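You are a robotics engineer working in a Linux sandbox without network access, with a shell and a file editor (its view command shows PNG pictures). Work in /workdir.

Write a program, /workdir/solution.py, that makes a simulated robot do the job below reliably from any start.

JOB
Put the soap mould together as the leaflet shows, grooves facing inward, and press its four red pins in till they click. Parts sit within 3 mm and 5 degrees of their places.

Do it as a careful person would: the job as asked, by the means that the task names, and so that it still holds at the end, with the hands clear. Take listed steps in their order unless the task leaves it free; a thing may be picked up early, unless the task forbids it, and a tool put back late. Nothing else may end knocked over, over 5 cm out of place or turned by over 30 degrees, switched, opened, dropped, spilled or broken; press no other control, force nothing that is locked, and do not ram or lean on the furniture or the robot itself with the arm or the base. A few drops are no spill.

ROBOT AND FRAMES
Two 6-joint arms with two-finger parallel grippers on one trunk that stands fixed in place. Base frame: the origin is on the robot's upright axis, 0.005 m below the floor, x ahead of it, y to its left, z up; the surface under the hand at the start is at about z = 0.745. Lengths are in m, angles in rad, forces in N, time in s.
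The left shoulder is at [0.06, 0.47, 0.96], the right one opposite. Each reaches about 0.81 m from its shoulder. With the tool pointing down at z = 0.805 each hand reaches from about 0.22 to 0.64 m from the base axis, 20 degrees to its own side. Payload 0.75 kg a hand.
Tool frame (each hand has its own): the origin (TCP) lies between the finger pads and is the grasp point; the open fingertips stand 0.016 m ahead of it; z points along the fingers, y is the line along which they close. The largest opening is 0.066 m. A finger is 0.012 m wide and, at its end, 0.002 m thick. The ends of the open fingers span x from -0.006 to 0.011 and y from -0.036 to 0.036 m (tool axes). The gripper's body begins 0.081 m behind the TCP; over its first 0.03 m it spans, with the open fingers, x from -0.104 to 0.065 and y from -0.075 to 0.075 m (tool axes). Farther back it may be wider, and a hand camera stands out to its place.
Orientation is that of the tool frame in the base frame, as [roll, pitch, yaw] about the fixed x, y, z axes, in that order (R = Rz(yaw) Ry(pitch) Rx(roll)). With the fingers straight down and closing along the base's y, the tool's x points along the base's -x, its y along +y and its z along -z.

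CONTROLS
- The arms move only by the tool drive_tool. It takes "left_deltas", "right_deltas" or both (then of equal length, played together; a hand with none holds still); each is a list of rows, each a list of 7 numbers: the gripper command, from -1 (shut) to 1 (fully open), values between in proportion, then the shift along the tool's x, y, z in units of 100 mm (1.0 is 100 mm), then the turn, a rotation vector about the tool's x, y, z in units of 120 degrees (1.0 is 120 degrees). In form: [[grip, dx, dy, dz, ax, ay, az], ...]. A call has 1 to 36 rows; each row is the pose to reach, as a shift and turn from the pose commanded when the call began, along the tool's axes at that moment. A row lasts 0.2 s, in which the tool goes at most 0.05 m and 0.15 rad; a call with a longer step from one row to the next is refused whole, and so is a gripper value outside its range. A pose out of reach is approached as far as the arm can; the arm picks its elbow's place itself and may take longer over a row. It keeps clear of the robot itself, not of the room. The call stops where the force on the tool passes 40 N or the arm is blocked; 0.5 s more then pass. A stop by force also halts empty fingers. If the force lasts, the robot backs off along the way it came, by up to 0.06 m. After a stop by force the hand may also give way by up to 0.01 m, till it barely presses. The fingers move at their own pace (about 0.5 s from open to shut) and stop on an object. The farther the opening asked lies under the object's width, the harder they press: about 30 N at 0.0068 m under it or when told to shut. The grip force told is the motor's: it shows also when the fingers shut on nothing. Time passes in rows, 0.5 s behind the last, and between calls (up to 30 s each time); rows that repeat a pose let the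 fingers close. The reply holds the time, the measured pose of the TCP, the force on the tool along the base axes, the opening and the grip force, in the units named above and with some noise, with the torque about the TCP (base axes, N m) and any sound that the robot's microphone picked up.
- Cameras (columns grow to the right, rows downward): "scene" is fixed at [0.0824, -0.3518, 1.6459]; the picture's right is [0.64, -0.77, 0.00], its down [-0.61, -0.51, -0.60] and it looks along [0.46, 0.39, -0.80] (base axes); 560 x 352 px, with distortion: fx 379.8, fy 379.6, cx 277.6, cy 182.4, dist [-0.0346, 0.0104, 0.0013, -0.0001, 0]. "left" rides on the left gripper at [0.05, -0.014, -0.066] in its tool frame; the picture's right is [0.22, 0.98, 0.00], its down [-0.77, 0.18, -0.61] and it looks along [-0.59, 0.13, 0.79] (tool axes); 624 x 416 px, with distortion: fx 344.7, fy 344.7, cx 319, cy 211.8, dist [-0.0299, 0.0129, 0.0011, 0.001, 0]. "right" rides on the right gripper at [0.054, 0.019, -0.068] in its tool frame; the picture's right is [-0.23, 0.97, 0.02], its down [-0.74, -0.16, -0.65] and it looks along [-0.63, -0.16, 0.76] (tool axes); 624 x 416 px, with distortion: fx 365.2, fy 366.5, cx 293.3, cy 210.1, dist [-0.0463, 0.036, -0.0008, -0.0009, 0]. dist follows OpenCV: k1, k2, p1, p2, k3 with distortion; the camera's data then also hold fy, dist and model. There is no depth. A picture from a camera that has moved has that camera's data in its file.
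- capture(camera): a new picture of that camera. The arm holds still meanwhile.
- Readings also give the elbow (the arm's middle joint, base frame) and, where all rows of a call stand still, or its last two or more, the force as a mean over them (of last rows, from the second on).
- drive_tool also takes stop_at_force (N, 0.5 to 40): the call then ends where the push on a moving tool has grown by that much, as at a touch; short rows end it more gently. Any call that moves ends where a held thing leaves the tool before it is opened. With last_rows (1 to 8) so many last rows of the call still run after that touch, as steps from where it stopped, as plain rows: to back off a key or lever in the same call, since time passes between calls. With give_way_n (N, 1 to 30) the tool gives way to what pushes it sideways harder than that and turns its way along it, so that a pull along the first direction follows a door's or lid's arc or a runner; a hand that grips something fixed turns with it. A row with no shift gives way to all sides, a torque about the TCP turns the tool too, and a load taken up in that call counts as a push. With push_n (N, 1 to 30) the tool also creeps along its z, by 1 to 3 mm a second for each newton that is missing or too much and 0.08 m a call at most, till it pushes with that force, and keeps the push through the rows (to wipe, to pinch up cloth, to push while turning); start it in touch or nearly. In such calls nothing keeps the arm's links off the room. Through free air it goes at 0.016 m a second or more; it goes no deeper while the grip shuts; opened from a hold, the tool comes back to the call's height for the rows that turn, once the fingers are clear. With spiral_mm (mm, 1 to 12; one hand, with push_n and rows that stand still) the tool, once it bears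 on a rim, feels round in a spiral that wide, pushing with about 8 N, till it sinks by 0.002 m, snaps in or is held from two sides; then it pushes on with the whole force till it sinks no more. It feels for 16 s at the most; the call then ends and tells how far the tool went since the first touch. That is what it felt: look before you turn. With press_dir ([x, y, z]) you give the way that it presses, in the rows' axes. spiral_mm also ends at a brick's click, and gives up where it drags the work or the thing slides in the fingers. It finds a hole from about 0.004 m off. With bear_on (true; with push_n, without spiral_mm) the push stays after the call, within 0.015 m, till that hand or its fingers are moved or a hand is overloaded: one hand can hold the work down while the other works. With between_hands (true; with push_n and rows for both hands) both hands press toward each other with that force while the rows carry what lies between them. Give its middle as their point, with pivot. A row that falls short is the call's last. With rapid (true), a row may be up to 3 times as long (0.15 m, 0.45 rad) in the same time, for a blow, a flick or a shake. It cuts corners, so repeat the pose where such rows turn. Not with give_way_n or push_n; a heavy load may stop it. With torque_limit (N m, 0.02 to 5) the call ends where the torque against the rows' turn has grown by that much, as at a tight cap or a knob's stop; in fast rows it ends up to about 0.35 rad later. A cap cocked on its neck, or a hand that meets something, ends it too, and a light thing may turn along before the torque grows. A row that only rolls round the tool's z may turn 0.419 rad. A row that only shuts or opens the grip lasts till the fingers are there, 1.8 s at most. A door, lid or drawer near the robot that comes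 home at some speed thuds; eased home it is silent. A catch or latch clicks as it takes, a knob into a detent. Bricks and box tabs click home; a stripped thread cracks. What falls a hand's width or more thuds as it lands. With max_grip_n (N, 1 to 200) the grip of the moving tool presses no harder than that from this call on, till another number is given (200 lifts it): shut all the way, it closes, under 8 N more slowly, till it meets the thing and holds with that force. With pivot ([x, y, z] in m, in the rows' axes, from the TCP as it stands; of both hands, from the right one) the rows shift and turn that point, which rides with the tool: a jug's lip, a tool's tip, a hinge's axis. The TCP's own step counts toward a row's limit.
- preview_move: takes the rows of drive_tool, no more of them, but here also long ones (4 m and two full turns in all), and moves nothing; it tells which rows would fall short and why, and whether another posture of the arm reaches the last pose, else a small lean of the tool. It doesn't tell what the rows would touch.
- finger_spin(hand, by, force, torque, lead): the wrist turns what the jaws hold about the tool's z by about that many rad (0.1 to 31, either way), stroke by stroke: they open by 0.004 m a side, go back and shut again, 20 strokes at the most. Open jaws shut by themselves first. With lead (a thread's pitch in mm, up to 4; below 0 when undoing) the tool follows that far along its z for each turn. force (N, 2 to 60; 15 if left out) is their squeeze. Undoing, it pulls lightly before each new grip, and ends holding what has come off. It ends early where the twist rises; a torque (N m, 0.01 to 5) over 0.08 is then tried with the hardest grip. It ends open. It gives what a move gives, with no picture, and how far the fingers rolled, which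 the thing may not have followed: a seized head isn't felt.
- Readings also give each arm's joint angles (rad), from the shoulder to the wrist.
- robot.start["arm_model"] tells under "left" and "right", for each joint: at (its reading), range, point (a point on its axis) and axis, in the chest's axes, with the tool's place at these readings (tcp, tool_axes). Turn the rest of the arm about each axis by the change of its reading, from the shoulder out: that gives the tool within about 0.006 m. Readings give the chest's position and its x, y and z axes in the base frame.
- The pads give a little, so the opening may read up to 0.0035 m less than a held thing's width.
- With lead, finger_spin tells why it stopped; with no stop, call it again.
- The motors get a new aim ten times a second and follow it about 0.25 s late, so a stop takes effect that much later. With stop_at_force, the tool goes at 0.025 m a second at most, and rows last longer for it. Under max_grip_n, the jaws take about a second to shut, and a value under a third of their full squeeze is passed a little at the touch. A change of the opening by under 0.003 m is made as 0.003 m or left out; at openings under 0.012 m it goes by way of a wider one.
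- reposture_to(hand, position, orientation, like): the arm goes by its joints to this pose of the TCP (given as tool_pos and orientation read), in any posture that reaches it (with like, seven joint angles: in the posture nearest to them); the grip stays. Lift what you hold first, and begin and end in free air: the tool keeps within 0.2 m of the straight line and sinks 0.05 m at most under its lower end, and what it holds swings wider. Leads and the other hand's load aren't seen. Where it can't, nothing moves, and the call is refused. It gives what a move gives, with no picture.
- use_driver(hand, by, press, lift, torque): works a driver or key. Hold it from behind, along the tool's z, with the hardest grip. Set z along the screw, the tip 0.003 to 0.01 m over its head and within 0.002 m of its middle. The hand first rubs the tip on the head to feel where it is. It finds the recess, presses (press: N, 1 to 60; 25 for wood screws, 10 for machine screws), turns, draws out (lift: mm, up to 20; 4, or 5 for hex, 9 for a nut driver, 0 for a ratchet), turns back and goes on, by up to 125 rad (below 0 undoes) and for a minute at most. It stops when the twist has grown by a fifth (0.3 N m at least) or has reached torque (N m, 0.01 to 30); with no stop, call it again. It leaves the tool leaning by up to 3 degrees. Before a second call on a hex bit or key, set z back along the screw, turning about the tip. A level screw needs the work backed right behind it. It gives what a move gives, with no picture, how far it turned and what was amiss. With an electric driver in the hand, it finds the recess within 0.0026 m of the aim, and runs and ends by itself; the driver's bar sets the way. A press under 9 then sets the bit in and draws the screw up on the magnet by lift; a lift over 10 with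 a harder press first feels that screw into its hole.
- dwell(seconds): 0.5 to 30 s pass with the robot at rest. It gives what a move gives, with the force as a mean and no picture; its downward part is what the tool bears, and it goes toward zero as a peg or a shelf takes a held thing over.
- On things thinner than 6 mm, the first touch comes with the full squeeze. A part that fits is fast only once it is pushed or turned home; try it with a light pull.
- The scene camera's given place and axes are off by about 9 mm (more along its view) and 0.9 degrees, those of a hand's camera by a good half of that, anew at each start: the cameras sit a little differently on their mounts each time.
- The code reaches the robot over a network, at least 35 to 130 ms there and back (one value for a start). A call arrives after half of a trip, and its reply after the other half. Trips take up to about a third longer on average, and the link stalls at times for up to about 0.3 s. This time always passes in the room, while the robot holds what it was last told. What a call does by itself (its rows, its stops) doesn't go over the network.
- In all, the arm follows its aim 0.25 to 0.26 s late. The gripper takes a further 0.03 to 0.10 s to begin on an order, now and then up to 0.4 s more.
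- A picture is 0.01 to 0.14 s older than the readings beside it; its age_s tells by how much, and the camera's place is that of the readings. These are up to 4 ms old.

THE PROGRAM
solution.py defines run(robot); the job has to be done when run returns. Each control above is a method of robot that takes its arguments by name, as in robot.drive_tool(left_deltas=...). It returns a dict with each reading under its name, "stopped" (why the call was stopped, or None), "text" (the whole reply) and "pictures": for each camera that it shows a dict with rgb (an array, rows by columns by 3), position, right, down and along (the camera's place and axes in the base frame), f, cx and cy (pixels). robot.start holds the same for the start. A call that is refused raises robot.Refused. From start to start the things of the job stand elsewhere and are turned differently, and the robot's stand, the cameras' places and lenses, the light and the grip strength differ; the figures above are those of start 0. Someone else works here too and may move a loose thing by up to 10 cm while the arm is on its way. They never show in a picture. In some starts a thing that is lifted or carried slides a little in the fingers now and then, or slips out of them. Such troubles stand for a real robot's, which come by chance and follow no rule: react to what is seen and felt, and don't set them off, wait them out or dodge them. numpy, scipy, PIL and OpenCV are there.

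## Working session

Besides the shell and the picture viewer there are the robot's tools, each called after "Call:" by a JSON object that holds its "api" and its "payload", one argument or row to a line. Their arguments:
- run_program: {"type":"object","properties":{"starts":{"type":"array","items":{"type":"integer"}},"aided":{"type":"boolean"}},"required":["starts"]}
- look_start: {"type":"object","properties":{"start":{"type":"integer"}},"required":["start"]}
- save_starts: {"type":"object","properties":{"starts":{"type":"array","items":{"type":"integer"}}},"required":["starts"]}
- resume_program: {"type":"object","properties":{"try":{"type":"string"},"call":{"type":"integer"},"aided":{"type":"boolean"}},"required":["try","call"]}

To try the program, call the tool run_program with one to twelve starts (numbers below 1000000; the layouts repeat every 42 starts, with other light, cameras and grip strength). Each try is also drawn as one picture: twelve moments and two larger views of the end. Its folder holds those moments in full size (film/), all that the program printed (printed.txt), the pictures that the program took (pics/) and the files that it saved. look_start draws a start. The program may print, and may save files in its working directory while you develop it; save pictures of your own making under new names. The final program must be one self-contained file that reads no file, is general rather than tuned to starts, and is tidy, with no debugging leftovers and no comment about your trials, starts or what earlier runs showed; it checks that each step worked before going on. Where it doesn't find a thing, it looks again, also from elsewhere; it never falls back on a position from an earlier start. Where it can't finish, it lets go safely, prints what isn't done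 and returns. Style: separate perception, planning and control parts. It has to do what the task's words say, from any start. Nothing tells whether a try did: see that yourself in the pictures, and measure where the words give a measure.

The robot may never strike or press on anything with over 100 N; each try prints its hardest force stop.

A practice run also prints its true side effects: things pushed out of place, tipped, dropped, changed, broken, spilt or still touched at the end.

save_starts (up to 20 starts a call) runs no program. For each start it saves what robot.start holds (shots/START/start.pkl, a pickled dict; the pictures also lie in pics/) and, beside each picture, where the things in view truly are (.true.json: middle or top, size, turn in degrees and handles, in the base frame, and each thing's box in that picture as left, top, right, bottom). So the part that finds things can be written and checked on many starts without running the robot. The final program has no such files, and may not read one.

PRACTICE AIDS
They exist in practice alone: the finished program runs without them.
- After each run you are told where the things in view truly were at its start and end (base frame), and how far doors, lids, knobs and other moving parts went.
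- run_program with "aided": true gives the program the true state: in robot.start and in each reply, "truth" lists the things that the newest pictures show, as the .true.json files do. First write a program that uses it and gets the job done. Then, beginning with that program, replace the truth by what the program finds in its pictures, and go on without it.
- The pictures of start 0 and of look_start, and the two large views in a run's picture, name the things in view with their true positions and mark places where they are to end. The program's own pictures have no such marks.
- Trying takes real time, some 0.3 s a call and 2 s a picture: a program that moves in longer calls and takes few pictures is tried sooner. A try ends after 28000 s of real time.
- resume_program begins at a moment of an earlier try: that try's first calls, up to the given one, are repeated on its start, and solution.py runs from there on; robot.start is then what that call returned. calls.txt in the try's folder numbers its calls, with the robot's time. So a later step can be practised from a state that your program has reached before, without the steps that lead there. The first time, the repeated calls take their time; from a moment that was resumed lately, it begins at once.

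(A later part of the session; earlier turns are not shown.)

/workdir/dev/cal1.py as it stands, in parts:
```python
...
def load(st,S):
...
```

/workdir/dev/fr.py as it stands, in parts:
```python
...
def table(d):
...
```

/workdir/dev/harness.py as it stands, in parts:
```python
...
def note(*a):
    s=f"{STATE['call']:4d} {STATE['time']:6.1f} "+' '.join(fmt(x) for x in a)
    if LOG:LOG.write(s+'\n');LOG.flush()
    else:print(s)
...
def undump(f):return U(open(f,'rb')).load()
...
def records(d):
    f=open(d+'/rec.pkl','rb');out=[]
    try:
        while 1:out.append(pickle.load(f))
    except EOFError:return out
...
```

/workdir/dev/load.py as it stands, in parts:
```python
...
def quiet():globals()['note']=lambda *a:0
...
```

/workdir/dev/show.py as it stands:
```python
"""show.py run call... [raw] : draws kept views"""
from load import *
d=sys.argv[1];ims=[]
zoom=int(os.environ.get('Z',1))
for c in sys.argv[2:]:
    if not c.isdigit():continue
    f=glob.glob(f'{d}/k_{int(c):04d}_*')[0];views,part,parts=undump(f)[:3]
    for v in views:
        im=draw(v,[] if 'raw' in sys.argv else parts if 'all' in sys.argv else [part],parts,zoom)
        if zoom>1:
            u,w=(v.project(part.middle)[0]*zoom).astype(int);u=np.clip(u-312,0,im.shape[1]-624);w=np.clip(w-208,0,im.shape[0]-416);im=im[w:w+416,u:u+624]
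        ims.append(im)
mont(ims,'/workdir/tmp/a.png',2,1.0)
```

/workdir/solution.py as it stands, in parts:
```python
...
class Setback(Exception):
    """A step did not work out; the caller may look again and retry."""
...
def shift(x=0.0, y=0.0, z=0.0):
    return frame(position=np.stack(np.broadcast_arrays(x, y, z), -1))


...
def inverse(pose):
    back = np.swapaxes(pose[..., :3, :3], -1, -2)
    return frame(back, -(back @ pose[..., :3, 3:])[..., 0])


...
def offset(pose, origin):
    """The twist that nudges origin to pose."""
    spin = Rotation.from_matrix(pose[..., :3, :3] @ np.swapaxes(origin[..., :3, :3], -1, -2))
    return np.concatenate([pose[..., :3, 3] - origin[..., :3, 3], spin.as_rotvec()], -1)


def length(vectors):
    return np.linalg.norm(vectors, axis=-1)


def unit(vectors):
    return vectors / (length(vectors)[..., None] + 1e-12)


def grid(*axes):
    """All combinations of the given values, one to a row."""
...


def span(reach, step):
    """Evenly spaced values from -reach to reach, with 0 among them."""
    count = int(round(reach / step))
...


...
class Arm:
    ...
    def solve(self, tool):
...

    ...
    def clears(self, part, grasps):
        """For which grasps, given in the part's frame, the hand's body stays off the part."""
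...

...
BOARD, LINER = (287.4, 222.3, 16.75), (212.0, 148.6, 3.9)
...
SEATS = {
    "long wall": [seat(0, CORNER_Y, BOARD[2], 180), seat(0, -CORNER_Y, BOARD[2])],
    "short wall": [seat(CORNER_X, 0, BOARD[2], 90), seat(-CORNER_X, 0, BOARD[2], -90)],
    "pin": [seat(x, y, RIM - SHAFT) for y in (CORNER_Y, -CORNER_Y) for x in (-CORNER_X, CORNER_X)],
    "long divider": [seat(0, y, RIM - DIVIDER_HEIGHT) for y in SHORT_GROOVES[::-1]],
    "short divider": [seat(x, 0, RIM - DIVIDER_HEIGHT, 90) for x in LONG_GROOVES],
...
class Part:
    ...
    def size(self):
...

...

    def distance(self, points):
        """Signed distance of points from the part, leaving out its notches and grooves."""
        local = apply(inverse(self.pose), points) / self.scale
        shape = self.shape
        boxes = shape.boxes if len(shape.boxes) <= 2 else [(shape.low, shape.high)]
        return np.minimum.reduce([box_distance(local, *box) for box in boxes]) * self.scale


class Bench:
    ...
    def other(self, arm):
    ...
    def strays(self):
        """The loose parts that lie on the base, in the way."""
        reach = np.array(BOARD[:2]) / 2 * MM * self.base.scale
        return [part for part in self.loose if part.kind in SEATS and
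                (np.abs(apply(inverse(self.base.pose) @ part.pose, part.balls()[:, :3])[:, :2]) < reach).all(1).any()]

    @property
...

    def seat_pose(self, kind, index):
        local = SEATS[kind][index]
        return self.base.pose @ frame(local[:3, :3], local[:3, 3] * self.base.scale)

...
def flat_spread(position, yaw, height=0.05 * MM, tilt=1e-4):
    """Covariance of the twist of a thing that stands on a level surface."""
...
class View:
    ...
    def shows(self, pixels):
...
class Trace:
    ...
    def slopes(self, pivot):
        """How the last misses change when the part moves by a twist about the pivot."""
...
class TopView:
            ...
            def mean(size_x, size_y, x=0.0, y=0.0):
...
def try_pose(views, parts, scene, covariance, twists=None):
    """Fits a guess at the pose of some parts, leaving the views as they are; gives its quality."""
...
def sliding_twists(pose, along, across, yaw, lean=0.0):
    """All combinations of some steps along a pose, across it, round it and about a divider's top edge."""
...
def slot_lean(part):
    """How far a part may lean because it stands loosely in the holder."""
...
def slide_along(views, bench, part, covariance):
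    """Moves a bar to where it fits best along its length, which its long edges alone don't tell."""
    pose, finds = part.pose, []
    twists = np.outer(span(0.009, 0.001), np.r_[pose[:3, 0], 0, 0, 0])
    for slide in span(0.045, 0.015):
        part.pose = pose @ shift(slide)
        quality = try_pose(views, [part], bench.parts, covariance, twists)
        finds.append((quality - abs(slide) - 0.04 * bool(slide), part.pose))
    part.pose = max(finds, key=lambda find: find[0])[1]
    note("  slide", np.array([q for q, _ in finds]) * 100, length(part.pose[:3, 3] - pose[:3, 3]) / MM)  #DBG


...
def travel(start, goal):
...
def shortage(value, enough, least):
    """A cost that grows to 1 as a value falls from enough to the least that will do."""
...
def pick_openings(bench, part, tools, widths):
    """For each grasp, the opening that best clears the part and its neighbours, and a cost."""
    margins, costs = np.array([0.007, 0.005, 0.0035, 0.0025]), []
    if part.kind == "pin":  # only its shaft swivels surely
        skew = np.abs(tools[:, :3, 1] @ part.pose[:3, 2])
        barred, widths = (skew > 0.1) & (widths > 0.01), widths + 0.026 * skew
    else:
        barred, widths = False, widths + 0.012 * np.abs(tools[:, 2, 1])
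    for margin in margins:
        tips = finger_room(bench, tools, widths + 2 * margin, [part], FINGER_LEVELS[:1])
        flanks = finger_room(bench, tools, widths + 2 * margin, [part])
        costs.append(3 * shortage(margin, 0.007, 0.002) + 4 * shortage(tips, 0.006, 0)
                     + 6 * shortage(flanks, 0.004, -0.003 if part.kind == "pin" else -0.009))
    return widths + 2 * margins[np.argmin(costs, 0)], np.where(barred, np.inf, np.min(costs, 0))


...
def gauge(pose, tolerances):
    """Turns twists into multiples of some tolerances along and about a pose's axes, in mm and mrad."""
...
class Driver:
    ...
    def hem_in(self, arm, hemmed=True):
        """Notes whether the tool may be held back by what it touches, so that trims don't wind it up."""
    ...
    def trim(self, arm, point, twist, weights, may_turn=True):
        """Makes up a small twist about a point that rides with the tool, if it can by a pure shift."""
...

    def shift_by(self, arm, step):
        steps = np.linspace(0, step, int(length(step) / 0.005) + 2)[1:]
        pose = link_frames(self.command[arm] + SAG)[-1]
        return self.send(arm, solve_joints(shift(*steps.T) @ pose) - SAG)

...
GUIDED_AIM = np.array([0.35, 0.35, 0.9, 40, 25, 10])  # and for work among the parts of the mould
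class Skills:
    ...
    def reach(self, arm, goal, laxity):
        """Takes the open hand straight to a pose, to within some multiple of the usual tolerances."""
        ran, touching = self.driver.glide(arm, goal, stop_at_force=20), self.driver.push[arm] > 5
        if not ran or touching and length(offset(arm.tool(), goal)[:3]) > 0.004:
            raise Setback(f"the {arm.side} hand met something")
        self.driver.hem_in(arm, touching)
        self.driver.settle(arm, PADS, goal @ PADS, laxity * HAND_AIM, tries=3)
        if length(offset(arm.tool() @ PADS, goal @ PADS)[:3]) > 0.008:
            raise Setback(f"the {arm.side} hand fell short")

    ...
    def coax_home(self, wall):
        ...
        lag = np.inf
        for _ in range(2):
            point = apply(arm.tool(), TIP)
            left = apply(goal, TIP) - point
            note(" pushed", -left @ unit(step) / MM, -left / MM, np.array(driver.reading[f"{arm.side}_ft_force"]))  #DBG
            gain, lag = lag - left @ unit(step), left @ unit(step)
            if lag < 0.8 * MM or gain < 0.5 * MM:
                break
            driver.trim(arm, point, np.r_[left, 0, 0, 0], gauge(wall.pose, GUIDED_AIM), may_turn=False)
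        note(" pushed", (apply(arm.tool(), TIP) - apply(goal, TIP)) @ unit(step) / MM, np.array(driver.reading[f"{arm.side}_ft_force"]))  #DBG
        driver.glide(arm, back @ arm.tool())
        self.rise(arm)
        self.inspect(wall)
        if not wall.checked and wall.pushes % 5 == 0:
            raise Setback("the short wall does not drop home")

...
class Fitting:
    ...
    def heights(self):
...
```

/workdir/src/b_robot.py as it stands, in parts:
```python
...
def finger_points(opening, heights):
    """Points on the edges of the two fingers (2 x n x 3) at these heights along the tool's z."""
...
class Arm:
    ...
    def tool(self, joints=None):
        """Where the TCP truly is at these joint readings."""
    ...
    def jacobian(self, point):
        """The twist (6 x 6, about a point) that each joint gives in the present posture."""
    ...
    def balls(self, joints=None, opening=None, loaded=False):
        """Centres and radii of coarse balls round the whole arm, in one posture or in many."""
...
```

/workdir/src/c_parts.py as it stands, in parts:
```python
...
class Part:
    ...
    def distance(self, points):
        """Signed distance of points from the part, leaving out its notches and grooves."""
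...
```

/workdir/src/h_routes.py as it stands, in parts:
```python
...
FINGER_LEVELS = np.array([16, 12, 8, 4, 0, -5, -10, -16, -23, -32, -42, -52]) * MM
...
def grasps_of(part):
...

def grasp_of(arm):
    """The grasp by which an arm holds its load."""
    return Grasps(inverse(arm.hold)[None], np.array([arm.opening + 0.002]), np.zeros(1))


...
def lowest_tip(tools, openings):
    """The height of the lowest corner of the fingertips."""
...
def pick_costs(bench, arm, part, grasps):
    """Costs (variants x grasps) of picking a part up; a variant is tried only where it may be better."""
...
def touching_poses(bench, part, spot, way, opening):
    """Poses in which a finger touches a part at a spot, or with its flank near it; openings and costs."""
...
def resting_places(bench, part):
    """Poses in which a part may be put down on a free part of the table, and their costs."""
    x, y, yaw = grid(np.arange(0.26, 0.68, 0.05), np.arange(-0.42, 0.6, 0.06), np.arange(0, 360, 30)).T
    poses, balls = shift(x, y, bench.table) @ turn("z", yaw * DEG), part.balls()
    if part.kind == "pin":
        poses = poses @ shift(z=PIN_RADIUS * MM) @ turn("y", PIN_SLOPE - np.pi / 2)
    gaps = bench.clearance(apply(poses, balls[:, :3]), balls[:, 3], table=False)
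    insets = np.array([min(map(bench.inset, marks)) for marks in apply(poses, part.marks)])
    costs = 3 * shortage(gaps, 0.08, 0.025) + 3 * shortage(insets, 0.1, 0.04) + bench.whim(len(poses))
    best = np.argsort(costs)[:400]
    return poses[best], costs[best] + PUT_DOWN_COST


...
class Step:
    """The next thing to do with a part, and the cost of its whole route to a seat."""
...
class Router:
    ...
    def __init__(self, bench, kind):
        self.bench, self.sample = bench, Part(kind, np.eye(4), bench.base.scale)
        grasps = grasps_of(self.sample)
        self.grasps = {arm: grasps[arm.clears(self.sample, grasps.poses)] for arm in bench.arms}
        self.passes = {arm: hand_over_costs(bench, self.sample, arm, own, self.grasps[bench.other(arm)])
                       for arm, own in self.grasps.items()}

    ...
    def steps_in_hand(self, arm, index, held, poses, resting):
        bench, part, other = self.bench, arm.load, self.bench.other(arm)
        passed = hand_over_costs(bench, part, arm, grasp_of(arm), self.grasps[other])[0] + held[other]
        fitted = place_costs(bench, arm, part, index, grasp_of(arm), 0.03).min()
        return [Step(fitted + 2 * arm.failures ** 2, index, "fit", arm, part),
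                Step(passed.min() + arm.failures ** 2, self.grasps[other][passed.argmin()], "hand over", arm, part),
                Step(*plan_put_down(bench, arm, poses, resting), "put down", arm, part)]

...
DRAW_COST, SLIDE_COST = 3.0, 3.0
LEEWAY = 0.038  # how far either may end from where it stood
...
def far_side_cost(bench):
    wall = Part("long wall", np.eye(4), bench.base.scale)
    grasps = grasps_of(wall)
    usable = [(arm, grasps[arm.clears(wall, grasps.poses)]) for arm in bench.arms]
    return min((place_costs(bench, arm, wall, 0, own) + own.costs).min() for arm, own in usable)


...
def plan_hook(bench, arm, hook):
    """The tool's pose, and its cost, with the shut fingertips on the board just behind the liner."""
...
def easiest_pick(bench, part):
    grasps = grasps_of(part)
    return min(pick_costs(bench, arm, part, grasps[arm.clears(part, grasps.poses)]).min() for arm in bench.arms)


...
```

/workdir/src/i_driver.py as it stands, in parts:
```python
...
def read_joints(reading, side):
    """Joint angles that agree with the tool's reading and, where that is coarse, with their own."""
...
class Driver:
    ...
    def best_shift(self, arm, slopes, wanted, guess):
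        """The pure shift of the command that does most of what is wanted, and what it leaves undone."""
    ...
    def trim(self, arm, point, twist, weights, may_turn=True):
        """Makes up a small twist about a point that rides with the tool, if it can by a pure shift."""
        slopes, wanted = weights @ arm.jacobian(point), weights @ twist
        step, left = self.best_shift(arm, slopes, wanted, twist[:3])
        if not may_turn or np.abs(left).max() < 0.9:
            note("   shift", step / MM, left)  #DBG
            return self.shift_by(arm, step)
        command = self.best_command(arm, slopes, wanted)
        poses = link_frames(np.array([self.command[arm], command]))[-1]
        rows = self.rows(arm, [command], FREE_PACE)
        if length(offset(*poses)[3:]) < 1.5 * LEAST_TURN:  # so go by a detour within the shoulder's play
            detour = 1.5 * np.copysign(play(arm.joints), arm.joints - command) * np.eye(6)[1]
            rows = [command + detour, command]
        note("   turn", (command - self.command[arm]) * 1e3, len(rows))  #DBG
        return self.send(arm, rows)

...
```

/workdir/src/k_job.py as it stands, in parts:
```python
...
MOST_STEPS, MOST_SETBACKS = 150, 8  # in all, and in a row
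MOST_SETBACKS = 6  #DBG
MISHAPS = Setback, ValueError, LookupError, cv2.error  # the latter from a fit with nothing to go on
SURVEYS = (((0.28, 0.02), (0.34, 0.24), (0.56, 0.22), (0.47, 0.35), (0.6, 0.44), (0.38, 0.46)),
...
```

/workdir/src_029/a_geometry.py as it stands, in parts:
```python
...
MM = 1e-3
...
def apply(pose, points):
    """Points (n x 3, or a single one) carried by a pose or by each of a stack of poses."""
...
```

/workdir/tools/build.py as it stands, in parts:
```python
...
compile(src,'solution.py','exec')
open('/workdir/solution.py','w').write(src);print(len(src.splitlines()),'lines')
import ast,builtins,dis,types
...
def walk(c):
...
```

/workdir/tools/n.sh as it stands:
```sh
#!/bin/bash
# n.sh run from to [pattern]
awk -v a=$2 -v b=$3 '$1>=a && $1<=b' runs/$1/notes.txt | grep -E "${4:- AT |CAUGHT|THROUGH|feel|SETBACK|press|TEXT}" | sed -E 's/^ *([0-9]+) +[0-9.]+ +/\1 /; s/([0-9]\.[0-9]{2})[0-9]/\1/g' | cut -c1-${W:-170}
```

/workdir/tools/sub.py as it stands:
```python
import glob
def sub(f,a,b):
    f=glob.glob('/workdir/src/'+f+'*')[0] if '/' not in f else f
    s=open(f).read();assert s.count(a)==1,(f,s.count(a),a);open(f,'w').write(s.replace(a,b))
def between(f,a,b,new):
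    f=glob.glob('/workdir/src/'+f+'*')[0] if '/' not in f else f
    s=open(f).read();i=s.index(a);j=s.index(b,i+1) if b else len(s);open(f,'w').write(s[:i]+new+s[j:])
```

```bash
cd /workdir; grep -n "in_holder" src/*.py; W=190 tools/n.sh 034_start131 768 780 "." | head -40; W=170 tools/n.sh 034_start99 1100 1300 "ROUTE|SETBACK|settle|grip|TEXT|follow|THROUGH" | head -70
```

```text
src/e_finding.py:231:def in_holder(part):
src/e_finding.py:398:    levels = z * np.array([1] if in_holder(part) else [0.2, 0.5, 0.8])  # there, its faces lie in shadow
src/e_finding.py:419:            guesses += [(quality + 0.08 + 0.1 * in_holder(part) - colour_misfit(masks[kind], part), part)
770 CHECKPOINT step6
770 costs [6.2 4.8]
770 ROUTE 4.8 pin pick R h58 a40u at [299.7 -58.6]
772 follow block 1 0.56 [-0.1 -0.2 -0.0 -0.0 0.0 -0.7]
772 follow pin 1 0.65 [2.3 -1.0 -0.1 0.5 -0.2 -44.7]
774 follow block 1 0.64 [0.3 0.3 -0.1 0.1 0.7 1.7]
774 follow pin 1 0.62 [0.3 0.1 -0.0 -0.1 0.0 1.1]
775 settle [-0.7 0.4 -0.2 -8.5 1.7 -2.4] 0.69
776 TEXT stopped in row 4 (right hand): the force on the tool changed by as much as was asked; the commanded pose now lies on the row's line, as far along as the tool got ["stopped in row 4 
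776 SETBACK the right hand met something
776 CHECKPOINT setback
1104 ROUTE 7.8 long divider pick R x49 z18 t-63d flat at [418.9 -214.8]
1106 follow holder 1 0.11 [0.7 -3.1 0.0 0.0 -0.0 -5.9]
1106 follow long divider 1 0.76 [-0.0 0.2 -0.0 0.3 2.1 -0.0]
1108 follow holder 1 0.21 [0.7 -2.9 0.0 0.1 0.0 -2.7]
1108 follow long divider 1 0.74 [-0.2 0.0 0.1 -5.2 1.5 -0.5]
1109 settle [-0.1 1.7 -1.4 -3.1 1.9 -4.8] 1.18
1110 settle [1.8 -1.1 0.6 -6.7 -5.6 -9.7] 0.04
1111 SETBACK the right hand met something
1168 ROUTE 8.7 long divider pick R x49 z18 t-63d flat at [418.7 -214.3]
1170 follow holder 1 0.45 [-0.8 -0.5 -0.0 -0.2 -0.1 3.3]
1170 follow long divider 1 0.72 [-0.0 -1.0 0.0 8.9 2.9 1.9]
1172 follow holder 1 0.53 [0.2 0.2 -0.0 -0.2 -0.3 -1.0]
1172 follow long divider 1 0.72 [-0.0 0.6 0.1 -2.4 0.5 -0.8]
1173 settle [1.3 2.5 -0.6 -1.3 0.6 -3.2] 0.33
1174 settle [-2.8 2.0 -1.6 -9.8 -7.0 -1.1] -0.97
1175 settle [1.6 -2.8 0.9 -12.5 -9.7 -1.4] 0.38
1176 settle [1.0 -0.6 1.0 -19.3 -16.1 -1.3] -2.97
1177 SETBACK the right hand met something
1234 ROUTE 10.0 long divider pick R x49 z18 t-63d flat at [419.0 -214.3]
1236 follow holder 1 0.39 [0.3 -0.2 0.1 0.1 0.2 -1.5]
1236 follow long divider 1 0.75 [0.7 -0.2 0.1 2.2 -1.9 -1.1]
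1238 follow holder 1 0.48 [-0.7 0.1 0.0 -0.0 -0.1 -0.5]
1238 follow long divider 1 0.73 [-0.7 0.3 0.1 -5.7 3.9 -0.1]
1239 settle [-0.4 0.9 0.1 -1.2 0.4 0.3] -1.47
1240 settle [-0.2 0.3 3.6 -2.4 1.6 -2.0] 7.88
1241 settle [-0.2 0.3 3.6 -2.4 1.6 -2.0] 8.79
1242 settle [-0.2 0.3 3.6 -2.4 1.6 -2.0] 9.31
1243 settle [-0.2 0.3 3.6 -2.4 1.6 -2.0] 8.01
1244 grip 0.00 36.26 23.10
1245 SETBACK the right hand missed the long divider
1276 ROUTE 8.9 long divider pick R x0 z18 t90d flat at [417.0 -229.7]
1278 follow holder 1 0.43 [-0.8 -0.5 -0.0 -0.1 -0.1 0.4]
1278 follow long divider 1 0.74 [-0.3 -0.3 0.1 7.2 1.6 -1.2]
1280 follow holder 1 0.51 [-0.0 0.0 -0.0 -0.2 -0.1 -0.0]
1280 follow long divider 1 0.72 [-0.4 0.3 0.1 -3.8 1.3 0.8]
1281 settle [0.6 1.0 -1.0 0.6 3.4 -2.1] 0.41
1282 settle [1.8 -0.3 1.4 -7.7 0.3 0.6] 4.94
1283 settle [1.9 -0.3 1.5 -8.2 1.3 -1.3] 2.86
1284 settle [1.9 -0.5 1.4 -8.4 1.3 -1.3] 6.45
1285 grip 35.50 36.26 33.60
1286 ROUTE 6.0 long divider hand over R x-42 z15 t-27d
1293 settle [-2.4 2.7 -0.4 -6.1 -8.0 2.4] 0.57
1294 settle [-1.5 -0.2 -0.4 -4.3 -9.8 2.9] -0.25
1295 settle [0.0 -0.1 -0.2 -0.2 0.9 5.1] 1.37
1296 grip 1.50 2.94 32.70
1298 ROUTE 0.1 long divider fit L 1
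```

```bash
cd /workdir && export OPENBLAS_NUM_THREADS=1; cat > tmp/t.py <<'E'
exec(open('/workdir/dev/load.py').read())
quiet()
for d,ck,call,side in (('034_start99','ck_1111_setback',1111,1),('034_start99','ck_1245_setback',1243,1),('034_start131','ck_0776_setback',776,1)):
    B=undump(f'runs/{d}/{ck}.pkl').bench;arm=B.arms[side]
    for c,n,kw,r in records('runs/'+d):
        if call-1<=c<=call and n!='capture':
            arm.joints=read_joints(r,arm.side);op=r[arm.side+'_opening'];T=arm.tool()
            pts=apply(T,finger_points(op,FINGER_LEVELS).reshape(-1,3))
            print(d,c,'op',op,'tip',(lowest_tip(T,op)-B.table)/MM,r[arm.side+'_ft_force'],[(p.kind,round(p.distance(pts).min()/MM,1)) for p in B.parts if p.distance(pts).min()<0.012],'body',[(p.kind,round((p.distance(arm.balls()[0][12:])-arm.balls()[1][12:]).min()/MM,1)) for p in B.parts if (p.distance(arm.balls()[0][12:])-arm.balls()[1][12:]).min()<0.015])
E
python tmp/t.py; Z=1 python dev/show.py runs/034_start131 774; cp tmp/a.png tmp/b.png;  Z=1 python dev/show.py runs/034_start99 1108; python -c "
import cv2,numpy as np
cv2.imwrite('/workdir/tmp/a.png',np.vstack([cv2.imread('/workdir/tmp/a.png'),cv2.imread('/workdir/tmp/b.png')]))"
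```

```text
034_start99 1110 op 0.046 tip 30.727986628269033 [-6.2, -3.6, 1.8] [] body []
034_start99 1111 op 0.0452 tip 5.895775492535726 [-2.4, -2.4, 12.1] [('base', np.float64(0.5)), ('short wall', np.float64(7.4)), ('long divider', np.float64(4.3))] body []
034_start99 1242 op 0.0455 tip 4.1154591569447785 [-4.6, -4.2, 11.4] [('base', np.float64(0.6)), ('short wall', np.float64(6.9)), ('long divider', np.float64(4.3))] body []
034_start99 1243 op 0.0455 tip 4.1154591569447785 [-4.1, -3.5, 10.2] [('base', np.float64(0.6)), ('short wall', np.float64(6.9)), ('long divider', np.float64(4.3))] body []
034_start131 775 op 0.03 tip 28.778432008711995 [1.1, 0.2, 3.2] [('pin', np.float64(11.0))] body []
034_start131 776 op 0.0294 tip 2.969704401199591 [-0.4, -2.1, 3.8] [('block', np.float64(4.0)), ('pin', np.float64(1.7))] body []
```

View /workdir/tmp/a.png

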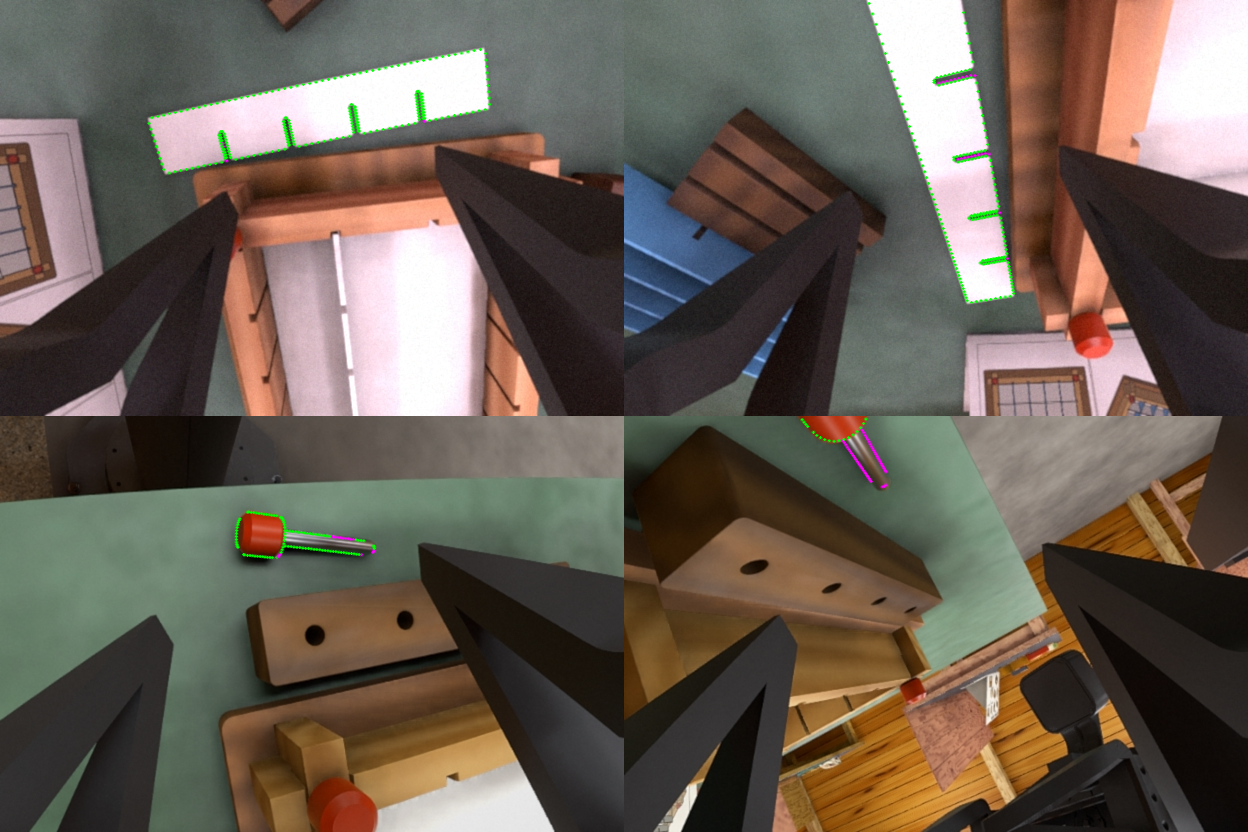

